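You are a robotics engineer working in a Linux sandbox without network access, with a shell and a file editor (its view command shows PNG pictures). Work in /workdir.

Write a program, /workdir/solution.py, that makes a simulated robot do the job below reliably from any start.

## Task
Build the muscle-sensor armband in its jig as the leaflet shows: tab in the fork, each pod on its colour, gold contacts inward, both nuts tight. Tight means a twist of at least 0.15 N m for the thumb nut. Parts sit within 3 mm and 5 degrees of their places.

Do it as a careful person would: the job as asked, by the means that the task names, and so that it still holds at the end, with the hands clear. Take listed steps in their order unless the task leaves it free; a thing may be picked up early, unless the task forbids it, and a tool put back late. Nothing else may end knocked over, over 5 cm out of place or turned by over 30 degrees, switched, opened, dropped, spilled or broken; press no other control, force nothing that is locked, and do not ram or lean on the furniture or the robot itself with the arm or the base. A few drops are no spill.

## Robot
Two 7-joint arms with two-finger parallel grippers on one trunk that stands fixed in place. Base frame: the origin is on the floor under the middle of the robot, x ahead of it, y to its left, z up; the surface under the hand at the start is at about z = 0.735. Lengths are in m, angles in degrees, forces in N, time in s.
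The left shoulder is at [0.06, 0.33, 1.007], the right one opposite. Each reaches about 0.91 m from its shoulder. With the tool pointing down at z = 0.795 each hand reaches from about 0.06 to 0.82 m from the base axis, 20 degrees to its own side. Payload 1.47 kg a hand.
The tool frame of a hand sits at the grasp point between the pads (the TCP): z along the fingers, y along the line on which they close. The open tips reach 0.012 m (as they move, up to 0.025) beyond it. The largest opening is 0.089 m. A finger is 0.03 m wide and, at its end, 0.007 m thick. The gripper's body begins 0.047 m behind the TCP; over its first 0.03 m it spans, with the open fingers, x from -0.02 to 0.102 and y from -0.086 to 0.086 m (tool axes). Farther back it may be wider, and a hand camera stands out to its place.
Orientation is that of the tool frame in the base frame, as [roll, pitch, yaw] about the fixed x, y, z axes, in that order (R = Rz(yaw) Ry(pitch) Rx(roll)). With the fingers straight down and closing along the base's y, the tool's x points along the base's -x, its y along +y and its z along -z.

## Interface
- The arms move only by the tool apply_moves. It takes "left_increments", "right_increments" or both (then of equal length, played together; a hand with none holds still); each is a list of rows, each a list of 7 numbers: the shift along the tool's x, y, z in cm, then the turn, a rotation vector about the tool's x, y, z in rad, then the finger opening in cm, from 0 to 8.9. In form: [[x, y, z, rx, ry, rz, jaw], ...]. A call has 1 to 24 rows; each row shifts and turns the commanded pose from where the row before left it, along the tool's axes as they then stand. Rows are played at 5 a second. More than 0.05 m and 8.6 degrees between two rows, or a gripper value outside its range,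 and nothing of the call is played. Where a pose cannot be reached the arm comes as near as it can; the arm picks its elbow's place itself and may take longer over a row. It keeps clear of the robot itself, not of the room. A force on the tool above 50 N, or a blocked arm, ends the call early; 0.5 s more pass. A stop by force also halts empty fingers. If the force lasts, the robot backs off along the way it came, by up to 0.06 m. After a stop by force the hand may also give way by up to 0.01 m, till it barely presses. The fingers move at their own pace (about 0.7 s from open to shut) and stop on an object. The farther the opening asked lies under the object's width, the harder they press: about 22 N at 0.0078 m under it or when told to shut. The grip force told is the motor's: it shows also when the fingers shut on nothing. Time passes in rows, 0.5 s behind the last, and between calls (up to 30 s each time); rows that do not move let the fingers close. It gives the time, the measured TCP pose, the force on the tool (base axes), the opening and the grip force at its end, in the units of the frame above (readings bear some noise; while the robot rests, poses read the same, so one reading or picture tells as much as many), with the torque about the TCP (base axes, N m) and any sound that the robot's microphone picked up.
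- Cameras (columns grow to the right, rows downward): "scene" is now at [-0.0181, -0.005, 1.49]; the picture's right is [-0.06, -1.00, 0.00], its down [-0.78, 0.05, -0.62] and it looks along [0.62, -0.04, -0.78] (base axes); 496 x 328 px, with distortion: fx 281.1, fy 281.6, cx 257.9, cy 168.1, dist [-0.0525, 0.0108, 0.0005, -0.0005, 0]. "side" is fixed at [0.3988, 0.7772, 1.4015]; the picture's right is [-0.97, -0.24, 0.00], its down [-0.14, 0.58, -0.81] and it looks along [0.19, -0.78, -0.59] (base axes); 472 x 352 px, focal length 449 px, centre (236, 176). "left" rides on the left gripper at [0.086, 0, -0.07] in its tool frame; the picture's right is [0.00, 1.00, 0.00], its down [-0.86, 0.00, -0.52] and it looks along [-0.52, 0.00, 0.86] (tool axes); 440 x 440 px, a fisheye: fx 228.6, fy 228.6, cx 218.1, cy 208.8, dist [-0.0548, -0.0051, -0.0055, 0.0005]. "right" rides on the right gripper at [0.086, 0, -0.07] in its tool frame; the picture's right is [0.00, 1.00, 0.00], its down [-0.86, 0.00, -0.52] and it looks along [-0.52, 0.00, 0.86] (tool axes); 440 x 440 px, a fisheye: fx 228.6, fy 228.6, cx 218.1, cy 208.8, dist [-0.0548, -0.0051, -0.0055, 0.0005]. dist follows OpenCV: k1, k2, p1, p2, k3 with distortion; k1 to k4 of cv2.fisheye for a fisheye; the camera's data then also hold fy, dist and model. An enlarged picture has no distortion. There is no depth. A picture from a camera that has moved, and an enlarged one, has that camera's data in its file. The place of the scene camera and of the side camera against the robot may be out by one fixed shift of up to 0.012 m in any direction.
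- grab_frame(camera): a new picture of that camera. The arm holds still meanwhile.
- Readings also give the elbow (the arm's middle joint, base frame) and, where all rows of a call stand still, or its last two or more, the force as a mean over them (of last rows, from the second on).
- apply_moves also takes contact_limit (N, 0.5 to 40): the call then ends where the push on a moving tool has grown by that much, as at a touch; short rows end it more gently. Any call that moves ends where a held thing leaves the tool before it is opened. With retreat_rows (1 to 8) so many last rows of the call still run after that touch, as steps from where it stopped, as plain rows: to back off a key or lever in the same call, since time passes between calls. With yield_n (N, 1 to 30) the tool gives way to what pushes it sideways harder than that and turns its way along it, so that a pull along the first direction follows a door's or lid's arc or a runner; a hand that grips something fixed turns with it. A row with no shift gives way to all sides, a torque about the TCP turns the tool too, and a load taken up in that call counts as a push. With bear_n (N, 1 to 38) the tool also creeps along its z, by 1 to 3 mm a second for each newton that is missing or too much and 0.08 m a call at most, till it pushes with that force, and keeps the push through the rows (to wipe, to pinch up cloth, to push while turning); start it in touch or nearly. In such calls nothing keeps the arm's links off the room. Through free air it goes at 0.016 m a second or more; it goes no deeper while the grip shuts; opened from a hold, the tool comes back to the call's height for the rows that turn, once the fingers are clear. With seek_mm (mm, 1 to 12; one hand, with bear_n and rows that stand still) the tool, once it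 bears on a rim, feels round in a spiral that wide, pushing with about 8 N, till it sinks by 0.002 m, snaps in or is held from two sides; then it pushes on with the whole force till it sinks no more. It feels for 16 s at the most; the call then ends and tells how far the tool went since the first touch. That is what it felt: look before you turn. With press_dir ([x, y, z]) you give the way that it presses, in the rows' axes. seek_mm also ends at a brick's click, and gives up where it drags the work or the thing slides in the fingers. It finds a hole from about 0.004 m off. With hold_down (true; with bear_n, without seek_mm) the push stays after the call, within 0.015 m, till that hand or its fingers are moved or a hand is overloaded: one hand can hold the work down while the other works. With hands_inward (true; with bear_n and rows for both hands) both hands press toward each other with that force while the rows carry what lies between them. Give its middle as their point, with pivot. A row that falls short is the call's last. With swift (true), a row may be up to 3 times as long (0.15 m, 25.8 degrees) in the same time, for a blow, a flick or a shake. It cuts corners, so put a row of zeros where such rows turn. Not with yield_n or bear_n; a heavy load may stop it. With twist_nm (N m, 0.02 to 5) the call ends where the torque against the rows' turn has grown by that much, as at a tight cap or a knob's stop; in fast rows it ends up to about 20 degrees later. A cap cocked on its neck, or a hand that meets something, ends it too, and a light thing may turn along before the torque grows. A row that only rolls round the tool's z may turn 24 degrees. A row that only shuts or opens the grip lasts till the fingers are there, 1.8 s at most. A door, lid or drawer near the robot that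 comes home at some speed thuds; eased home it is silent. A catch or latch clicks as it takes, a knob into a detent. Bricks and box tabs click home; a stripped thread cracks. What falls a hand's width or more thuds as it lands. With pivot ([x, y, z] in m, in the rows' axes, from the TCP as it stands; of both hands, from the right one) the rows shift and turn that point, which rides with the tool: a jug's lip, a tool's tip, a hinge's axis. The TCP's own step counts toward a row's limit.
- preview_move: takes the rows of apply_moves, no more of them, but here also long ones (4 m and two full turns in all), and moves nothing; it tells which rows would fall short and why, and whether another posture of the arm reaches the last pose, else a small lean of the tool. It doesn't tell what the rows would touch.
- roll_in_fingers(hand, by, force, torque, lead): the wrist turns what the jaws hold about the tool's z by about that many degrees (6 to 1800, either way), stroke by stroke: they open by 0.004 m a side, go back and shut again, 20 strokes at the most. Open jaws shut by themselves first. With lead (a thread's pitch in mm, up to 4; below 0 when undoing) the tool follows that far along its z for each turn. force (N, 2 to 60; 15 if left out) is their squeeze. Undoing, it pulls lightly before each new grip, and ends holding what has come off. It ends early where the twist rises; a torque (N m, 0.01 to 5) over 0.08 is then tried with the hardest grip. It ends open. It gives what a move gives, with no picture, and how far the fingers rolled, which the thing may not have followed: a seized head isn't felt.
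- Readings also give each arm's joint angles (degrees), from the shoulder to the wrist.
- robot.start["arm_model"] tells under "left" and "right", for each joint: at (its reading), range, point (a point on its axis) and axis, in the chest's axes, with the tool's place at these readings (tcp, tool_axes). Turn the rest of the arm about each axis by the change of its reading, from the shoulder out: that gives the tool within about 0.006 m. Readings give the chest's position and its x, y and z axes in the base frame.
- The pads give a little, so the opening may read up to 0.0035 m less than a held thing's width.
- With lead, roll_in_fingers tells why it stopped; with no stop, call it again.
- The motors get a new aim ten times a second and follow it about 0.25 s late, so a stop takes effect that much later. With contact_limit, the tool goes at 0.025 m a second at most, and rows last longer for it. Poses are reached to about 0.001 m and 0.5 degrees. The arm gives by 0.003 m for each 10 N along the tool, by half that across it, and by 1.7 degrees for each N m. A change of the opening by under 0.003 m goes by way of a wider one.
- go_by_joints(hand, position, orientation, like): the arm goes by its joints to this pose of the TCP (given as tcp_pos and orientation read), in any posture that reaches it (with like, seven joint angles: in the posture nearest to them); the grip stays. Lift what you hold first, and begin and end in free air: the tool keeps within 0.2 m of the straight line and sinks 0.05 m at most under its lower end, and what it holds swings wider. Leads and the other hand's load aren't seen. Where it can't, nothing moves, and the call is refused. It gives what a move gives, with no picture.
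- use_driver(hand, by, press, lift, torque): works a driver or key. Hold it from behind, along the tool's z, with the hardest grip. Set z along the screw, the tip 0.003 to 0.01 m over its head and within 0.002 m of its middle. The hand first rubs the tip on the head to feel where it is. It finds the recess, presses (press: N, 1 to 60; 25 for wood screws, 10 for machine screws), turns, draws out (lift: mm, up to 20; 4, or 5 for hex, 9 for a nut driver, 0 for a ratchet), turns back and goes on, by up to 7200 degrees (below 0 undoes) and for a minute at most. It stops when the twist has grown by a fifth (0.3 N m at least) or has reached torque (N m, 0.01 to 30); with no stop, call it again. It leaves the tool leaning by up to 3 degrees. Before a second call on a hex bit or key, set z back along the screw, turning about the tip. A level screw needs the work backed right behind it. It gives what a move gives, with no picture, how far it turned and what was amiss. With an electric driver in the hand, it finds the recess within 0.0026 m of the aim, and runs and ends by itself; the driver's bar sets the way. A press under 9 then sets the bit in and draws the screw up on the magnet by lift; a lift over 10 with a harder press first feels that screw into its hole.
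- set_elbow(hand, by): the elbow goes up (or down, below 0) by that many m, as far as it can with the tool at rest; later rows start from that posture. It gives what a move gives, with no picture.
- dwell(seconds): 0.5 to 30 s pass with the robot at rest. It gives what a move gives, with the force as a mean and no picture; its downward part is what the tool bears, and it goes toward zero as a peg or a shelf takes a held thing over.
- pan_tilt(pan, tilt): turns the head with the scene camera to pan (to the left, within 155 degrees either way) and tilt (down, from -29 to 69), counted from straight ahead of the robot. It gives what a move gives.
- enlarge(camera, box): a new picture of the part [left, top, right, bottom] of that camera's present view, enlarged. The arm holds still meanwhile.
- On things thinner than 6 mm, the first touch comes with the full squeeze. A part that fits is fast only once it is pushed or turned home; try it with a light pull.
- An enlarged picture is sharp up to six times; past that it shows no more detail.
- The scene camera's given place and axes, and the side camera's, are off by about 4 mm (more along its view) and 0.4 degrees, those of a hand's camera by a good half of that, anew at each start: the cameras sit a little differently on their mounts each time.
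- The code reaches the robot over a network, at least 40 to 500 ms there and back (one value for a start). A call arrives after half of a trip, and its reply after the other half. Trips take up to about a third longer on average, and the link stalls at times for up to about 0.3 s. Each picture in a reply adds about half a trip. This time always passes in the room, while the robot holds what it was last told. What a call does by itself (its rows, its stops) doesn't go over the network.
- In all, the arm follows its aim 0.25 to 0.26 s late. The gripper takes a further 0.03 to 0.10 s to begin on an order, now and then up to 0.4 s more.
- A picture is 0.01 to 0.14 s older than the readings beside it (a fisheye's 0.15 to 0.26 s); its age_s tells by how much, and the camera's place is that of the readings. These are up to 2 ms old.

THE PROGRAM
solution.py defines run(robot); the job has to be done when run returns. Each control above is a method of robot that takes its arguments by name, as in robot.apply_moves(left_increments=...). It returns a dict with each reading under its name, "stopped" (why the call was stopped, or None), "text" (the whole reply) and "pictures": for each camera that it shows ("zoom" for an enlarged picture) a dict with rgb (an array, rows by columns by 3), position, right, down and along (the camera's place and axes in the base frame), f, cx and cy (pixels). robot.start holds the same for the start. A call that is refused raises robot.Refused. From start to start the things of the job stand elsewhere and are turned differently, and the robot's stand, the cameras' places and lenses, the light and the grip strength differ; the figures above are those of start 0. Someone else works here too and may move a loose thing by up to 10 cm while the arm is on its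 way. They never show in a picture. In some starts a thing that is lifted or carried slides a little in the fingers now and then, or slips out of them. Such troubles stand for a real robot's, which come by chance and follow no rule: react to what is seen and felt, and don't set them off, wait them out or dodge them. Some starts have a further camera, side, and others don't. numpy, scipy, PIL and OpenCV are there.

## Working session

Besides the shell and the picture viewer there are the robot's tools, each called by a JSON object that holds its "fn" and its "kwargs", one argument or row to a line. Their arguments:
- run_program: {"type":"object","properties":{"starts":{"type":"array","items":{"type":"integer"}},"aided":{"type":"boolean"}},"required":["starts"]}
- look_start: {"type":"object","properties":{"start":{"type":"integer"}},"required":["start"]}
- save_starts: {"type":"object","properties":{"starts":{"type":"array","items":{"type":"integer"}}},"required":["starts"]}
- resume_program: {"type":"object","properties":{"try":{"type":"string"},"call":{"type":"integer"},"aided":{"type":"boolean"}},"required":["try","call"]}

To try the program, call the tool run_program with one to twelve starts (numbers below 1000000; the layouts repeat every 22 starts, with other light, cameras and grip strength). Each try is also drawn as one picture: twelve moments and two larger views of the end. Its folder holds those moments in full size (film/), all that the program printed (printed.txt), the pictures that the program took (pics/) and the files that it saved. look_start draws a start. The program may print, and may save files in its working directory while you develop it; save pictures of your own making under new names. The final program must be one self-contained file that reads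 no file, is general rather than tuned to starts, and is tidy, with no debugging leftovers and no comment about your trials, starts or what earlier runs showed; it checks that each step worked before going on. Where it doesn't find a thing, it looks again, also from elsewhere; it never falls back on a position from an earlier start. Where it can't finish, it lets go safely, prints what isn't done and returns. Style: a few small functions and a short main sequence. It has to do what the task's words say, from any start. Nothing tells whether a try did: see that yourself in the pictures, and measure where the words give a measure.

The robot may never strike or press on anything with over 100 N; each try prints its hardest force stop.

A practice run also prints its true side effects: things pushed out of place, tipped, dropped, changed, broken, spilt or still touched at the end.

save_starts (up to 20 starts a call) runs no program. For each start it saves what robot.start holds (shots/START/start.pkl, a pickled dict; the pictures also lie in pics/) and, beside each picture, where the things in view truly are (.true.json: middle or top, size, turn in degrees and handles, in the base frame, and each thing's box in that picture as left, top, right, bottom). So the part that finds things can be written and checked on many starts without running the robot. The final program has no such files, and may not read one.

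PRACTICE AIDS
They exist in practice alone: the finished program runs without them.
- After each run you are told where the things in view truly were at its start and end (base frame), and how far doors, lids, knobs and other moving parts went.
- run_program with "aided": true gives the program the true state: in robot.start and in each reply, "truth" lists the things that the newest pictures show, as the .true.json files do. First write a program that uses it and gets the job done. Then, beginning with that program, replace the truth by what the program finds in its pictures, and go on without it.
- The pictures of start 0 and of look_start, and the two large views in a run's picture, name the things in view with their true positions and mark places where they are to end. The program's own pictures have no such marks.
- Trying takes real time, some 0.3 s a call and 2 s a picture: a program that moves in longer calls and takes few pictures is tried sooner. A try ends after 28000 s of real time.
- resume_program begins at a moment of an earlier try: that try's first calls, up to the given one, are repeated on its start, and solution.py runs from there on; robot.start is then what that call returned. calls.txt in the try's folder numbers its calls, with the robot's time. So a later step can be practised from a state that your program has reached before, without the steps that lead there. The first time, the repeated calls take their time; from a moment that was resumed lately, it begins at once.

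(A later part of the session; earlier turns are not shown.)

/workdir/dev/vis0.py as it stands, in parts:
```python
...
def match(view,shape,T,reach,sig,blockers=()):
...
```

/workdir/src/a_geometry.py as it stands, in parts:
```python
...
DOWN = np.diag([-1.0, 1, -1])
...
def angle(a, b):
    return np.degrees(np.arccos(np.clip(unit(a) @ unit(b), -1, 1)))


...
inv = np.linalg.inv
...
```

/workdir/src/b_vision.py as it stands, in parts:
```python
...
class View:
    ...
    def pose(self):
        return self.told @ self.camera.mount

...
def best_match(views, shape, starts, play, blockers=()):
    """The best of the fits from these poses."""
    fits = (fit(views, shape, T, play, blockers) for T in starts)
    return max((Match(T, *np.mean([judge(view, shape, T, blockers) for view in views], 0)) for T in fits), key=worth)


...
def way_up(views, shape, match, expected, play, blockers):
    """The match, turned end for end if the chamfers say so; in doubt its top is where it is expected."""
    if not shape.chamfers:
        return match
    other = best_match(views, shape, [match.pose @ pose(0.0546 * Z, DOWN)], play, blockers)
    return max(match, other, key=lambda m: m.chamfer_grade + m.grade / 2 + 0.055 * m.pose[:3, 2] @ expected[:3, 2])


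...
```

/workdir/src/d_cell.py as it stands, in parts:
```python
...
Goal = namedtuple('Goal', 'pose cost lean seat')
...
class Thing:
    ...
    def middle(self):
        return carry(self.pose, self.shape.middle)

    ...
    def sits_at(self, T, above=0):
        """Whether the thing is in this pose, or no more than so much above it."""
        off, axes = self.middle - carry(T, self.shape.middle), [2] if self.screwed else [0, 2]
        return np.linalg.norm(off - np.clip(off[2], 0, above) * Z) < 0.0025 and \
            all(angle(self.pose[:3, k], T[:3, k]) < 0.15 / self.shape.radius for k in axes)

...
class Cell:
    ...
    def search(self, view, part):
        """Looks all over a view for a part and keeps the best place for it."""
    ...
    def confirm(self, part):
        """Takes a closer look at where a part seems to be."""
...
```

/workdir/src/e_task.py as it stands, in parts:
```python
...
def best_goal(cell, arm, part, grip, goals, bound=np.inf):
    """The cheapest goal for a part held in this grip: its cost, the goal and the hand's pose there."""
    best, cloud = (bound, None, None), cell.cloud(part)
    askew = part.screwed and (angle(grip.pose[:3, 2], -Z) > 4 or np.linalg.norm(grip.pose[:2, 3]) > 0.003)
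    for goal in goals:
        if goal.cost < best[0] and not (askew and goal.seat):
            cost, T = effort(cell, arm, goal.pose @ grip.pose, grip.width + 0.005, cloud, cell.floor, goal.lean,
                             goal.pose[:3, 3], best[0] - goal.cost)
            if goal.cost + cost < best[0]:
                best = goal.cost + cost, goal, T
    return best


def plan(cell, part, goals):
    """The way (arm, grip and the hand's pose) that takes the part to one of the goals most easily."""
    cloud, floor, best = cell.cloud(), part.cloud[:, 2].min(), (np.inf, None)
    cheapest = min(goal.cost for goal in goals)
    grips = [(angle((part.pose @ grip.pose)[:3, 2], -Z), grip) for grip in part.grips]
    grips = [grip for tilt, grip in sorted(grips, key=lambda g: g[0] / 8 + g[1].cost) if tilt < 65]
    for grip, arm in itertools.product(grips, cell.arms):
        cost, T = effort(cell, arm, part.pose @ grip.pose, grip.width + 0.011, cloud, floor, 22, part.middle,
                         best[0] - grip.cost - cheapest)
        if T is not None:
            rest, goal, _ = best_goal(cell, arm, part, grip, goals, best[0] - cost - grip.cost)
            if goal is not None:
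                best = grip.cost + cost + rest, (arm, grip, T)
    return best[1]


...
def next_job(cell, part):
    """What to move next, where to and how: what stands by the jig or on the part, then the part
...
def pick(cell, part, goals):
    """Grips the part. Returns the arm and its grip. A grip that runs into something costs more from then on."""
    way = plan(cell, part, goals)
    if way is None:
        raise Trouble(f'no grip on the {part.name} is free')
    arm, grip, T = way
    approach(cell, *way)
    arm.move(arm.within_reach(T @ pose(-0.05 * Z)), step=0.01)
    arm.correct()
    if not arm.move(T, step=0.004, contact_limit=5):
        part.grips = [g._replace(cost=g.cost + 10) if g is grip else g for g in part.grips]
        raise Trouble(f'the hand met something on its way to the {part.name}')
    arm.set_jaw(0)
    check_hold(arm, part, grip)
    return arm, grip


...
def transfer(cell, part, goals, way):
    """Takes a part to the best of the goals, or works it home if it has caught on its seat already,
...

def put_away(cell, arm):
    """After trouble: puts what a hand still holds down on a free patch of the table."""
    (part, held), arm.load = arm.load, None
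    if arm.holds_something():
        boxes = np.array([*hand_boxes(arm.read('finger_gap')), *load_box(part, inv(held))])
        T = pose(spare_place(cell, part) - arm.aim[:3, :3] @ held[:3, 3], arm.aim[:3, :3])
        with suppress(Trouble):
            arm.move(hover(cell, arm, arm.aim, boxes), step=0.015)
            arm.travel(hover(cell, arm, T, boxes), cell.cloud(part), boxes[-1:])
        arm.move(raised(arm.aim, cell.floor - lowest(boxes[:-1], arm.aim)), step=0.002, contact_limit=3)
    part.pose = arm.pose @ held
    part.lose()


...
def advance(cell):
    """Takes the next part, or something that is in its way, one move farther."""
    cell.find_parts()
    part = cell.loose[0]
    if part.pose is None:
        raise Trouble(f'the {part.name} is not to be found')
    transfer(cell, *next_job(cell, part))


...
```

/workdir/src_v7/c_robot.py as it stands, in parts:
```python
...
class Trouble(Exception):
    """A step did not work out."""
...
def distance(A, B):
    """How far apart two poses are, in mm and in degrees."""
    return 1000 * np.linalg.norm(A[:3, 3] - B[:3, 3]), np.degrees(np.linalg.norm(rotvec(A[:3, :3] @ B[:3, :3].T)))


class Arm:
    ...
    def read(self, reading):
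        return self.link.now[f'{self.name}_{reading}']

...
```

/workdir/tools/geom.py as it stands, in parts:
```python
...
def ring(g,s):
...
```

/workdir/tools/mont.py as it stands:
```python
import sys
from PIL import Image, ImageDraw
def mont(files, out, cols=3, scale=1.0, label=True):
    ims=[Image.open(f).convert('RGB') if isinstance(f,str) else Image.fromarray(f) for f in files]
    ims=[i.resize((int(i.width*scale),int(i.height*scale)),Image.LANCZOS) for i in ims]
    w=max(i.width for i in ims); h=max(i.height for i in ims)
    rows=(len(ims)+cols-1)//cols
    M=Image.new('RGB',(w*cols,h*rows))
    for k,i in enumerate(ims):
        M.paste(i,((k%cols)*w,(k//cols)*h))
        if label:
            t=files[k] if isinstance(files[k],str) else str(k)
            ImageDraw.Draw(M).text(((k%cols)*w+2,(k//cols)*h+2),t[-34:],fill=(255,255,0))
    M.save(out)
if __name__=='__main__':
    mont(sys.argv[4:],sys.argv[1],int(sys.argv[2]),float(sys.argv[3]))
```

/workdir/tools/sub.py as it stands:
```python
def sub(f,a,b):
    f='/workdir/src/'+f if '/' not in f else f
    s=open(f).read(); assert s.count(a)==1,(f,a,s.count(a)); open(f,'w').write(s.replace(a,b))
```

View /workdir/runs/028_start37/film.png

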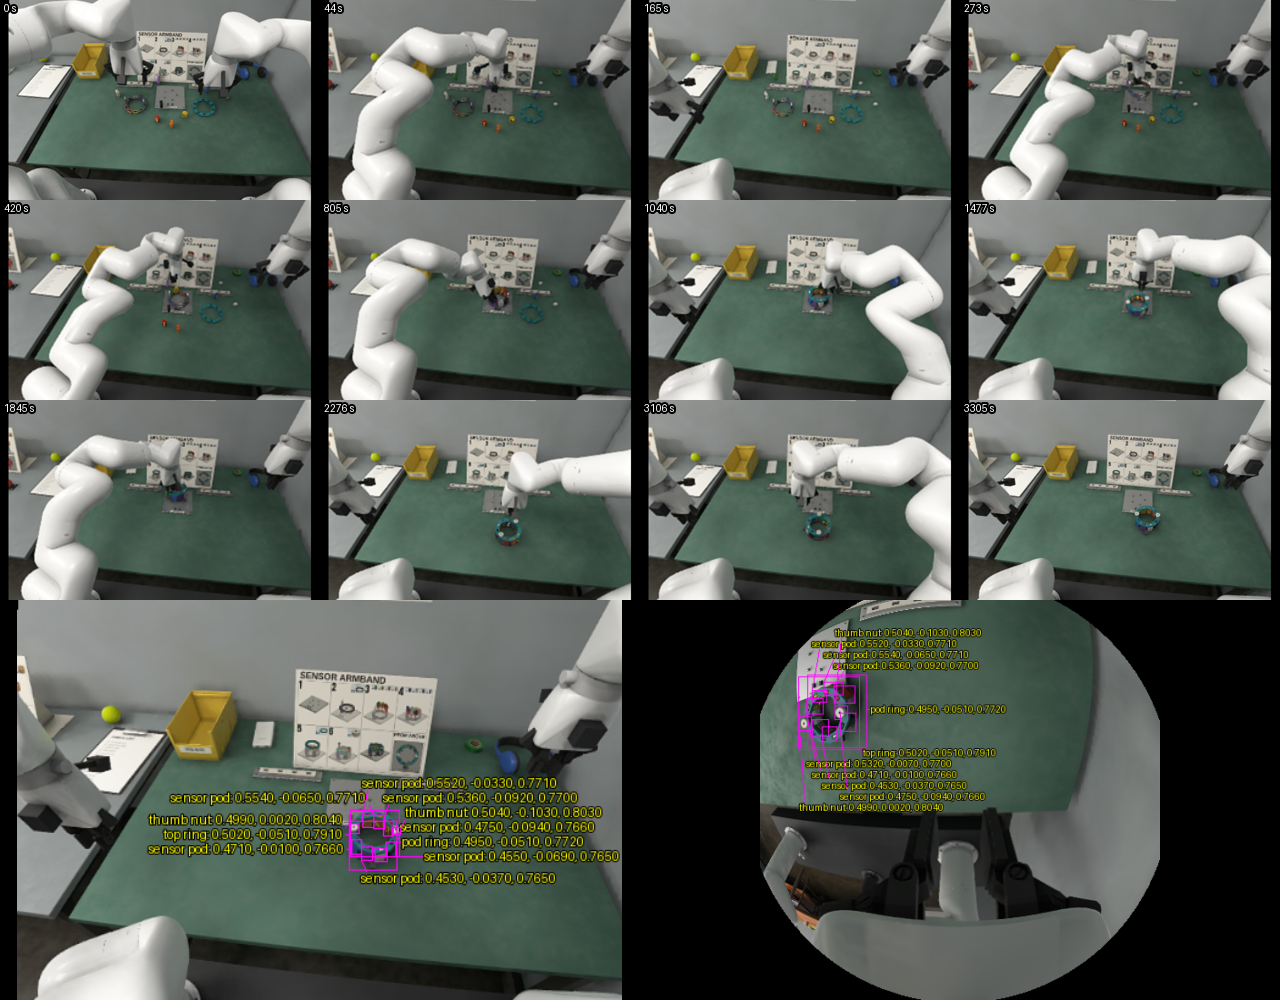

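```bash
cd /workdir && sed -n '/^1159.1   plan/,/^1327.1/p' runs/028_start37/log.txt | cut -c1-260; grep -E "^ *(559|560|561|562|563)\b" runs/028_start37/calls.txt | cut -c1-400; python3 tools/mont.py v/a.jpg 2 0.8 runs/028_start37/o070*.jpg runs/028_start37/o071*.jpg runs/028_start37/o073*.jpg; python3 - <<'EOF'
import cv2,numpy as np
a=[cv2.imread('/workdir/runs/028_start37/o0%d_survey.jpg'%k) for k in (68,72)]
print(a[0].shape)
b=np.hstack([cv2.resize(i[90:350,560:880],None,fx=2,fy=2) for i in a]); m=cv2.imread('/workdir/v/a.jpg'); m=cv2.resize(m,(b.shape[1],int(m.shape[0]*b.shape[1]/m.shape[1])))
cv2.imwrite('/workdir/v/a.jpg',np.vstack([m,b]))
EOF
```

```text
1159.1   plan second nut ('right', '(0.0 0.0 32.5|yaw 60.0 tilt 0.0)', 0.0218, '(826.2 -270.9 767.2|yaw -104.7 tilt 13.1)') real 1.4
1163.6      jump 547 right (810.5 -273.3 851.5|yaw -104.7 tilt 13.1) d[0.2 0.3 0.2] r[ 0.1 -0.   0.3] elbow [0.3383, -0.3108, 1.1256] True
1165.3      move 548 right 1 {'step': 0.01} (816.0 -272.7 817.2|yaw -104.5 tilt 13.3) d[ 1.  -0.1  1.3] r[ 0.  -0.1  0.2] F [0.1, -0.2, 0.2] gap 32.4 0.1 ey -0.31 q3 1 q7 109 
1168.7      move 549 right 1 {'step': 0.004, 'contact_limit': 5} (825.7 -270.4 767.5|yaw -104.5 tilt 13.4) d[-0.5  0.5  0.3] r[ 0.  -0.2  0.2] F [1.3, 0.2, 0.9] gap 32.4 0.0 ey -0.31 q3 1 q7 109 
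1170.0      move 550 right 1 {} (825.5 -270.5 767.3|yaw -104.5 tilt 13.3) d[-0.7  0.4  0.1] r[ 0.  -0.1  0.2] F [0.5, -0.1, 0.3] gap 22.6 28.2 ey -0.31 q3 1 q7 109 
1172.4      move 551 right 2 {'step': 0.015} (825.9 -270.5 856.2|yaw -104.6 tilt 13.0) d[-0.3  0.4 -0.8] r[0.  0.2 0.1] F [0.2, 0.1, -0.6] gap 22.6 28.3 ey -0.31 q3 1 q7 109 
1173.7      move 552 right 1 {} (793.3 -269.9 873.3|yaw -104.6 tilt 12.7) d[-2.9  1.  -3.7] r[-0.   0.4  0.1] F [-0.7, 0.5, -2.5] gap 22.6 27.8 ey -0.31 q3 0 q7 109 STOP
1175.3      jump 553 right (656.3 52.7 854.6|yaw -90.2 tilt 0.1) d[-0.3  1.   0.5] r[ 0.1  0.2 -0.2] elbow [0.3002, -0.1806, 1.1023] True
1177.0   measure second nut o070 g0.40 m15 (655.7 53.8 821.6|yaw -150.5 tilt 1.1) in tool d[-1.   0.2  1. ] r[-0.7  0.9  0. ] 
1178.8      move 556 right 1 {} (656.7 52.0 856.0|yaw -90.0 tilt 1.1) d[ 0.4 -0.3  0. ] r[-0.2 -0.1  0.1] F [1.0, 0.5, -1.1] gap 22.6 27.8 ey -0.19 q3 3 q7 123 
1180.4      move 557 right 2 {'step': 0.004, 'contact_limit': 4} (656.4 52.0 846.5|yaw -90.0 tilt 1.1) d[ 0.1 -0.3  0.5] r[-0.2 -0.1  0.1] F [-0.7, 0.3, 0.1] gap 22.6 27.8 ey -0.18 q3 3 q7 123 
1183.8    call 558 apply_moves {'contact_limit': 4} stopped: stopped in row 13 (right hand): the force on the tool changed by as much as was asked; the commanded pose now lies on the row's line, as far along as the tool got | right joints allow a turn about th
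1183.8      move 558 right 2 {'step': 0.001, 'contact_limit': 4} (655.5 52.1 838.2|yaw -90.0 tilt 1.1) d[-0.8 -0.2  7.2] r[-0.1 -0.   0.1] F [0.1, 0.0, -2.6] gap 22.0 28.2 ey -0.18 q3 -0 q7 122 STOP
1183.8   lower: sunk 7.8 left 5.2 d[-0.8 -0.2  5.2] r[-0.1 -0.   0.1]
1185.5    call 559 apply_moves {'contact_limit': 4} stopped: stopped in row 5 (right hand): the force on the tool changed by as much as was asked; the commanded pose now lies on the row's line, as far along as the tool got | right joints allow a turn about the
1185.5      move 559 right 1 {'step': 0.001, 'contact_limit': 4} (657.2 51.9 840.5|yaw -90.0 tilt 1.3) d[ 0.9 -0.4 10.5] r[-0.1 -0.3  0.1] F [0.6, 0.1, 0.5] gap 22.0 28.0 ey -0.18 q3 -0 q7 122 STOP
1185.5   pushed: left 7.5
1253.6    call 560 roll_in_fingers {'hand': 'right', 'by': 1800, 'force': 15, 'torque': 0.25, 'lead': 0.8} stopped: None | fingers rolled: 1120.0 / strokes: 7
1278.5    call 561 roll_in_fingers {'hand': 'right', 'by': 1800, 'force': 15, 'torque': 0.25, 'lead': 0.8} stopped: the grip shut on nothing | fingers rolled: 110.0 / strokes: 2 / stopped: the grip shut on nothing
1284.3      move 562 right 1 {} (653.3 54.2 842.0|yaw -7.4 tilt 1.3) d[ 0.  -0.1  0. ] r[0. 0. 0.] F [0.2, -0.2, 0.1] gap 0.0 0.1 ey -0.18 q3 2 q7 41 
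1285.5    call 563 apply_moves {} stopped: stopped in row 3 (right hand): the held thing left the tool; the commanded pose is now the measured one | right joints allow a turn about the tool's z of: [140.0, -230.0] / stopped in row 3 (right hand): the held thin
1285.5      move 563 right 2 {'step': 0.015} (653.2 53.8 852.0|yaw -7.4 tilt 1.2) d[  1.3   0.1 -60. ] r[ 0.   0.1 -0. ] F [-0.9, 0.5, -0.1] gap 3.9 0.2 ey -0.18 q3 2 q7 41 STOP
1286.9      move 564 right 1 {'step': 0.02} (640.6 94.1 853.3|yaw -7.4 tilt 1.3) d[ 0.6 -0.4  1.2] r[-0.  -0.1  0. ] F [0.0, 0.4, 0.1] gap 3.9 0.0 ey -0.16 q3 2 q7 44 
1290.5      move 567 right 1 {'step': 0.02} (632.4 16.6 851.7|yaw -7.4 tilt 1.3) d[ 1.1  0.3 -0.3] r[ 0.1 -0.1  0. ] F [0.2, -0.2, -0.4] gap 3.9 0.1 ey -0.21 q3 2 q7 40 
1292.3   inspect second nut True o071 g0.83 m71 (662.8 60.8 803.7|yaw 105.0 tilt 5.1) d[6.5 8.  4.1] r[  -5.8   -1.5 -104.8]  real 8
1292.3 RESULT second nut not seated (662.8 60.8 803.7|yaw 105.0 tilt 5.1)
1292.3 state 569
1297.5      jump 570 right (460.0 -330.0 1090.0|yaw 0.0 tilt 0.0) d[1.  1.  0.3] r[0.1 0.  0. ] elbow [0.0343, -0.3301, 1.3021] True
1297.5 survey o072 real 8 total 2424 cpu 304 rss 350
1297.5   plan second nut ('left', '(0.0 0.0 29.0|yaw -90.0 tilt 0.0)', 0.0218, '(664.3 62.9 832.5|yaw 14.8 tilt 5.1)') real 1.7
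1297.5 TRANSFER second nut seat (662.8 60.8 803.7|yaw 105.0 tilt 5.1)
1304.8      jump 577 left (668.1 67.9 902.3|yaw 14.8 tilt 5.1) d[ 0.1 -1.   0.1] r[ 0.  -0.1 -0.3] elbow [0.2851, 0.24, 1.1827] True
1306.1      move 578 left 1 {'step': 0.02} (657.3 105.7 902.3|yaw 14.6 tilt 5.0) d[-0.5 -0.7  0. ] r[ 0.  -0.1 -0.2] F [-0.1, -0.7, 0.3] gap 32.9 0.0 ey 0.26 q3 0 q7 32 
1310.6      move 581 left 1 {'step': 0.02} (677.8 29.6 905.4|yaw 14.6 tilt 5.0) d[-0.6  0.3  0.9] r[ 0.  -0.1 -0.2] F [-0.4, -1.1, -0.6] gap 32.9 0.1 ey 0.22 q3 1 q7 38 
1312.3   inspect second nut True o073 g0.86 m75 (663.6 60.4 803.7|yaw 164.8 tilt 5.5) d[ 0.8 -0.4  0.1] r[ 2.9  4.6 59.8]  real 9
1312.3   plan second nut ('left', '(0.0 0.0 29.0|yaw -150.0 tilt 0.0)', 0.0218, '(665.2 62.7 832.6|yaw 14.8 tilt 5.5)') real 1.5
1317.1      jump 584 left (669.1 68.2 902.3|yaw 14.8 tilt 5.5) d[-0.2 -0.1  0.6] r[-0.1 -0.2 -0.2] elbow [0.2859, 0.2437, 1.1816] True
1318.2      move 585 left 1 {'step': 0.01} (668.1 68.2 882.1|yaw 14.6 tilt 5.4) d[ 0.1  1.6 -0.3] r[ 0.  -0.2 -0.2] F [-0.3, 0.1, -0.8] gap 32.9 0.0 ey 0.24 q3 1 q7 35 
1321.6      move 586 left 1 {'step': 0.004, 'contact_limit': 5} (665.5 62.0 833.8|yaw 14.6 tilt 5.4) d[ 0.3 -0.7  1.2] r[ 0.  -0.2 -0.2] F [-0.3, 0.1, -0.1] gap 32.9 0.0 ey 0.24 q3 1 q7 35 
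1322.7      move 587 left 1 {} (665.7 62.3 833.9|yaw 14.6 tilt 5.4) d[ 0.5 -0.4  1.3] r[ 0.  -0.2 -0.2] F [0.3, 0.1, 0.7] gap 21.8 27.7 ey 0.24 q3 1 q7 35 
1324.1      move 588 left 2 {'step': 0.015} (665.3 61.9 853.1|yaw 14.6 tilt 5.5) d[ 0.1 -0.8  0.7] r[ 0.   0.1 -0.2] F [0.1, 1.1, -3.9] gap 21.8 27.7 ey 0.24 q3 1 q7 35 
1325.3      jump 589 left (656.3 52.7 851.1|yaw -0.2 tilt 0.1) d[0.8 0.3 0.7] r[-0.5 -0.1 -0.3] elbow [0.2796, 0.2325, 1.1838] True
1327.1   measure second nut o074 g0.66 m54 (658.5 52.6 821.2|yaw 149.5 tilt 6.7) in tool d[1.6 0.3 1.5] r[ 1.1  6.7 -0. ] 
559 1185.5 s apply_moves
560 1253.6 s roll_in_fingers
561 1278.5 s roll_in_fingers
562 1284.3 s apply_moves
563 1285.5 s apply_moves
(612, 1354, 3)
```

View /workdir/v/a.jpg

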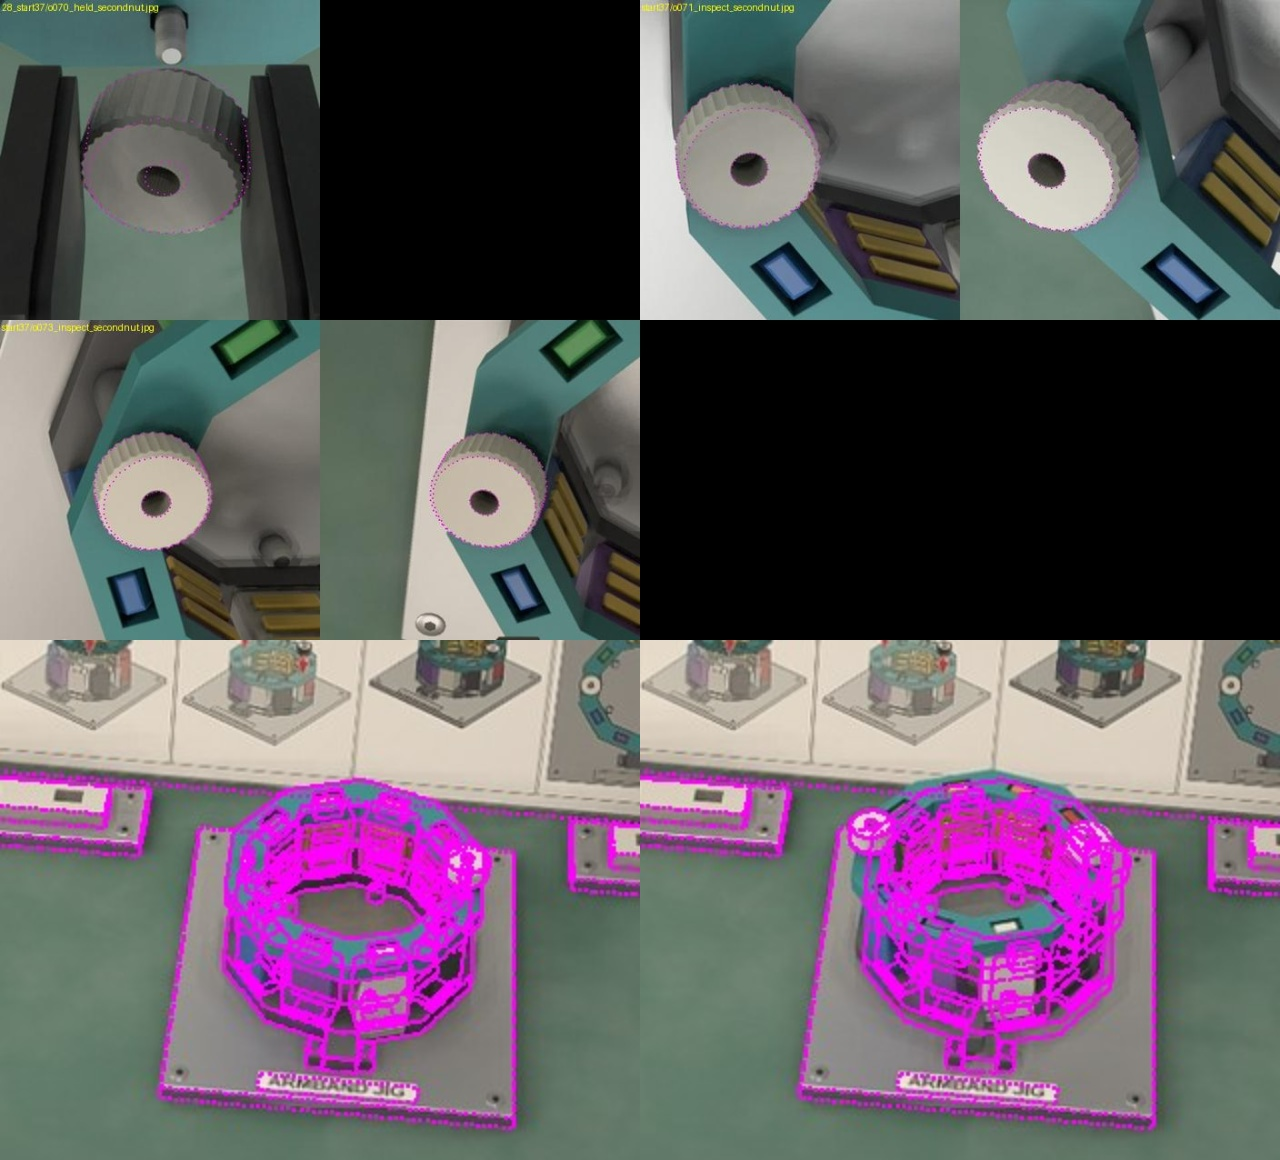

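```bash
cd /workdir; grep -h "END real" runs/028*/log.txt | awk '{printf "%s ",$NF}'; echo; python3 - <<'EOF'
import re,glob
for r in sorted(glob.glob('/workdir/runs/02[78]*')):
    L=open(r+'/log.txt').read().split('\n'); out=[]
    for i,l in enumerate(L):
        if 'roll_in_fingers' in l and 'roll_in' not in L[i-1]:
            j=i
            while 'roll_in' in L[j]: j+=1
            pl=next(x for x in L[i::-1] if '  plan' in x); me=next((x for x in L[i::-1] if 'measure' in x),''); mv=next(x for x in L[i::-1] if '  move' in x)
            g=re.findall(r'([\d.]+)\|yaw \S+ tilt ([\d.]+)',pl); z=re.search(r'([\d.]+)\|yaw \S+ tilt ([\d.]+)',mv)
            out.append('h%s/l%.0f g%s z%s n%d%s'%(g[0][0][:2],float(g[1][1]),re.search(r' g0(\S+)',me)[1],z[1],j-i,'' if 'twist' in L[j-1] else ' BAD'))
    print(r[-11:],' | '.join(out))
EOF
```

```text
2240 2411 2335 2612 2420 2501 2704 6331 2771 2377 2722 2450 
027_start17 h29/l0 g.66 z832.7 n3 | h29/l0 g.69 z833.8 n3Traceback (most recent call last):
  File "<stdin>", line 10, in <module>
TypeError: 'NoneType' object is not subscriptable
```

```bash
cd /workdir && grep -c BUG runs/028*/log.txt | tr '\n' ' '; echo; grep -h -E "leant|force above|50 N|blocked" runs/028*/log.txt | cut -c1-200 | head; grep -E "flipped (green|yellow|orange|red|black|purple|blue)|flipped white" runs/028_start{54,55,57,43,22,23,24,25,31,34,36}/log.txt | awk '$5!=$8 || $6!=$9","' | cut -c10-110 | head -30; grep -B4 -A1 "TROUBLE the yellow pod cannot" runs/028_start31/log.txt | cut -c1-220; grep -E "SEEK" runs/028*/log.txt | cut -c10-16 | uniq -c | tr '\n' ' '
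```

```text
runs/028_start22/log.txt:0 runs/028_start23/log.txt:0 runs/028_start24/log.txt:0 runs/028_start25/log.txt:0 runs/028_start31/log.txt:0 runs/028_start34/log.txt:0 runs/028_start36/log.txt:0 runs/028_start37/log.txt:0 runs/028_start43/log.txt:0 runs/028_start54/log.txt:0 runs/028_start55/log.txt:0 runs/028_start57/log.txt:0 
2438.5    call 1000 go_by_joints {'hand': 'left', 'position': [0.6563282216028155, 0.05273486725241598, 0.8510720371066895], 'orientation': [179.9196066631721, 0.03317181212146326, -150.22991592758538
2444.6    call 1003 apply_moves {'contact_limit': 3} stopped: stopped in row 11 (left hand): the force on the tool changed by as much as was asked; the commanded pose now lies on the row's line, as fa
2546.3    call 1048 apply_moves {'contact_limit': 4} stopped: stopped in row 11 (left hand): the force on the tool changed by as much as was asked; the commanded pose now lies on the row's line, as fa
2554.2    call 1053 apply_moves {'contact_limit': 4} stopped: stopped in row 10 (left hand): the force on the tool changed by as much as was asked; the commanded pose now lies on the row's line, as fa
2561.8    call 1058 apply_moves {'contact_limit': 4} stopped: stopped in row 11 (left hand): the force on the tool changed by as much as was asked; the commanded pose now lies on the row's line, as fa
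2567.1    call 1060 apply_moves {'contact_limit': 3} stopped: stopped in row 17 (left hand): the force on the tool changed by as much as was asked; the commanded pose now lies on the row's line, as fa
2677.0    call 1108 apply_moves {'contact_limit': 4} stopped: stopped in row 11 (right hand): the force on the tool changed by as much as was asked; the commanded pose now lies on the row's line, as f
2684.9    call 1113 apply_moves {'contact_limit': 4} stopped: stopped in row 10 (right hand): the force on the tool changed by as much as was asked; the commanded pose now lies on the row's line, as f
2692.7    call 1118 apply_moves {'contact_limit': 4} stopped: stopped in row 11 (right hand): the force on the tool changed by as much as was asked; the commanded pose now lies on the row's line, as f
2698.2    call 1120 apply_moves {'contact_limit': 3} stopped: stopped in row 18 (right hand): the force on the tool changed by as much as was asked; the commanded pose now lies on the row's line, as f
start55/log.txt: 146.1    flipped red 0.82 0.88 -> 0.82 0.88, to expected -1.0
start43/log.txt: 651.1    flipped orange 0.73 0.41 -> 0.81 0.80, to expected 1.0
start31/log.txt: 412.8    flipped yellow 0.57 0.57 -> 0.60 0.74, to expected -1.0
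 410.2      jump 238 right (697.3 12.7 896.8|yaw -73.4 tilt 15.3) d[-0.   0.9  0.2] r[-0.1 -0.  -0.1] elbow [0.2961, -0.1734, 1.097] True
 411.2      move 239 right 1 {} (697.4 13.1 876.1|yaw -73.5 tilt 15.4) d[-1.7 -0.6 -0.7] r[-0.2  0.1 -0.1] F [-0.3, 0.1, -1.2] gap 16.8 25.6 ey -0.17 q3 -3 q7 108 
 412.8    flipped yellow 0.57 0.57 -> 0.60 0.74, to expected -1.0
 412.8   measure yellow pod o033 g0.57 m49 g0.60 m40 (699.0 9.7 876.3|yaw 109.4 tilt 13.1) in tool d[ 16.9   0.4 -47.5] r[  0.2 169.4  -1.4] 
 412.8 TROUBLE the yellow pod cannot be set down as it is held
 412.8 CLEAR the yellow pod cannot be set down as it is held
      3 start22       5 start23       6 start24       7 start25       4 start31       2 start34       7 start36      21 start37       6 start43       3 start54       4 start55       4 start57 
```

```bash
cd /workdir && python3 - <<'EOF'
import re,glob
for r in sorted(glob.glob('/workdir/runs/02[578]*')):
    L=open(r+'/log.txt').read().split('\n'); out=[]
    for i,l in enumerate(L):
        if 'roll_in_fingers' in l and 'roll_in' not in L[i-1]:
            j=i
            while 'roll_in' in L[j]: j+=1
            pl=next(x for x in L[i::-1] if '  plan' in x); me=next((x for x in L[i::-1] if '  measure ' in x),''); mv=next(x for x in L[i::-1] if '  move ' in x)
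            g=re.findall(r'([\d.]+)\|yaw \S+ tilt ([\d.]+)',pl); z=re.search(r'([\d.]+)\|yaw \S+ tilt ([\d.]+)',mv)
            out.append('h%s/l%.0f g%s z%s n%d%s'%(g[0][0][:2],float(g[1][1]),re.search(r' g0(\S+)',me)[1],z[1],j-i,'' if 'twist' in L[j-1] else ' BAD'))
    print(r[-11:],' | '.join(out))
EOF
python3 tools/mont.py v/a.jpg 2 1 runs/028_start31/o033*.jpg
```

```text
025_start10 
025_start11 
025_start12 h29/l0 g.59 z833.1 n3 | h29/l0 g.60 z831.9 n3
025_start13 h29/l0 g.64 z832.9 n3 | h29/l0 g.61 z833.1 n3
025_start14 h29/l0 g.69 z831.9 n3 | h29/l0 g.59 z831.8 n3
025_start15 h29/l0 g.64 z832.4 n3 | h29/l0 g.67 z831.3 n3
025_start16 h29/l0 g.58 z833.6 n3
/025_start9 h29/l0 g.69 z832.9 n3 | h29/l0 g.91 z831.9 n3
027_start17 h29/l0 g.66 z832.7 n3 | h29/l0 g.69 z833.8 n3
027_start18 h29/l0 g.65 z834.5 n1 BAD | h29/l0 g.63 z832.7 n3 | h29/l0 g.90 z832.0 n3
027_start19 h29/l0 g.62 z833.3 n2 | h29/l0 g.61 z835.3 n3
027_start20 h29/l0 g.55 z832.6 n3 BAD | h29/l0 g.55 z829.2 n1 | h29/l0 g.63 z832.5 n3
027_start21 h29/l0 g.71 z833.6 n3 | h32/l0 g.58 z839.0 n2
027_start29 h29/l1 g.70 z833.2 n3 | h29/l0 g.65 z832.4 n3
027_start32 
027_start33 h29/l0 g.81 z833.5 n3 | h29/l0 g.63 z834.9 n3
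027_start35 h29/l0 g.65 z833.3 n3 | h29/l0 g.58 z833.6 n3
027_start38 h29/l2 g.83 z832.4 n2 | h29/l0 g.69 z833.2 n3
028_start22 h29/l0 g.64 z833.4 n3 | h29/l0 g.61 z832.4 n3
028_start23 h29/l0 g.69 z831.8 n3 | h29/l0 g.72 z832.7 n3
028_start24 h29/l0 g.60 z832.4 n3 | h29/l0 g.68 z832.5 n3
028_start25 h29/l1 g.82 z832.8 n3 | h29/l0 g.60 z833.2 n3
028_start31 h29/l0 g.74 z833.7 n3 | h29/l0 g.68 z832.4 n3
028_start34 h29/l0 g.68 z834.3 n3 | h29/l0 g.78 z833.3 n3
028_start36 h29/l0 g.67 z834.4 n3 | h29/l0 g.77 z832.9 n3
028_start37 h29/l0 g.68 z833.1 n3 | h32/l13 g.40 z840.5 n2 BAD
028_start43 h29/l0 g.65 z832.8 n3 | h29/l0 g.86 z834.0 n2
028_start54 h29/l0 g.66 z834.4 n3 | h29/l0 g.60 z829.7 n3
028_start55 h29/l0 g.63 z832.8 n3 | h29/l0 g.61 z832.5 n3
028_start57 h29/l2 g.66 z834.8 n3 | h29/l1 g.61 z832.7 n3
```

View /workdir/v/a.jpg

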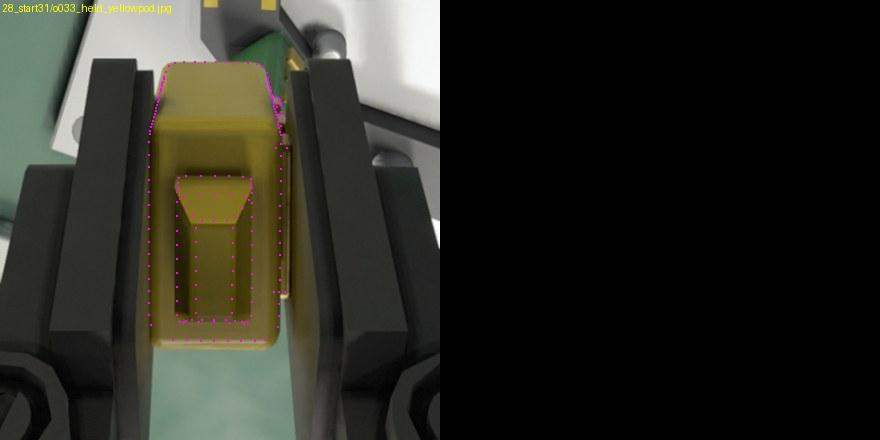

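```bash
cd /workdir && grep -h "roll_in" runs/027_start{18,20}/log.txt | grep -v -E "None|twist at the wrist rose to" | cut -c95-260; cp -r src src_v8; cat > /tmp/e.py <<'EOF'
exec(open('/workdir/tools/sub.py').read())
sub('b_vision.py','''    other = best_match(views, shape, [match.pose @ pose(0.0546 * Z, DOWN)], play, blockers)
    return max(match, other, key=lambda m: m.chamfer_grade + m.grade / 2 + 0.055 * m.pose[:3, 2] @ expected[:3, 2])
''','''    other, lead = best_match(views, shape, [match.pose @ pose(0.0546 * Z, DOWN)], play, blockers), 0.13 / len(views)
    return max(match, other, key=lambda m: m.chamfer_grade + m.grade / 2 + lead * m.pose[:3, 2] @ expected[:3, 2])
''')
sub('e_task.py','''    """The cheapest goal for a part held in this grip: its cost, the goal and the hand's pose there."""
    best, cloud = (bound, None, None), cell.cloud(part)
    askew = part.screwed and (angle(grip.pose[:3, 2], -Z) > 4 or np.linalg.norm(grip.pose[:2, 3]) > 0.003)
    for goal in goals:
        if goal.cost < best[0] and not (askew and goal.seat):
''','''    """The cheapest goal for a part held in this grip: its cost, the goal and the hand's pose there.
    A nut goes to its stud only if it is held straight, in the middle and by its whole rim."""
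    best, cloud, (x, y, z) = (bound, None, None), cell.cloud(part), grip.pose[:3, 3]
    unfit = part.screwed and (angle(grip.pose[:3, 2], -Z) > 4.5 or np.hypot(x, y) > 0.003 or z > 0.032)
    for goal in goals:
        if goal.cost < best[0] and not (unfit and goal.seat):
''')
sub('e_task.py','''        if T is not None:
            rest, goal, _''','''        if T is not None:
            grip = grip._replace(pose=inv(part.pose) @ T) if part.screwed else grip
            rest, goal, _''')
sub('e_task.py','''        part.grips = [g._replace(cost=g.cost + 10) if g is grip else g for g in part.grips]
''','''        tried = min(part.grips, key=lambda g: sum(distance(g.pose, grip.pose)))
        part.grips = [g._replace(cost=g.cost + 10) if g is tried else g for g in part.grips]
''')
sub('e_task.py','''def put_away(cell, arm):''','''def check_armband(cell):
    """Puts the armband back by its top ring if the work on a nut has pushed it off the pins."""
    top, goals = cell.top, [Goal(cell.top.pose, 0, 1, True)]
    if cell.confirm(top) and not top.sits_at(goals[0].pose):
        top.seats = [inv(cell.ring.pose) @ goals[0].pose]
        transfer(cell, top, goals)
    if not top.done:
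        raise Trouble('the armband is not in its jig')


def put_away(cell, arm):''')
sub('e_task.py','''    transfer(cell, *next_job(cell, part))
''','''    if part.screwed and part.middle[2] > cell.top.middle[2]:
        check_armband(cell)
    transfer(cell, *next_job(cell, part))
''')
EOF
python3 /tmp/e.py; python3 - <<'EOF'
import re,glob,numpy as np
v=[]
for r in sorted(glob.glob('/workdir/runs/02[578]*')):
    if '028_start37' in r: continue
    for l in open(r+'/log.txt'):
        m=re.search(r'measure \w+ nut.*in tool d\[(.*?)\] r\[(.*?)\]',l)
        if m: v.append([float(x) for x in (m[1]+' '+m[2]).split()])
v=np.array(v); print(len(v),np.percentile(v,[5,25,50,75,90,97],axis=0).round(1))
EOF
```

```text
'lead': 0.8} stopped: the grip shut on nothing | fingers rolled: 150.0 / strokes: 2 / stopped: the grip shut on nothing
lead': 0.8} stopped: it turns too hard, or the strokes slip, at about 0.22 N m | fingers rolled: 140.0 / strokes: 3 / stopped: it turns too hard, or the strokes slip,
107 [[-1.8 -0.8 -1.7 -0.5 -5.8 -0.1]
 [-0.7 -0.2 -0.6 -0.1 -0.3 -0. ]
 [-0.1  0.4  0.1  0.   0.   0. ]
 [ 0.3  0.7  0.8  0.2  0.4  0.1]
 [ 1.1  1.   1.2  0.4  0.6  0.1]
 [ 2.1  1.1  2.1  0.8  1.   0.2]]
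```

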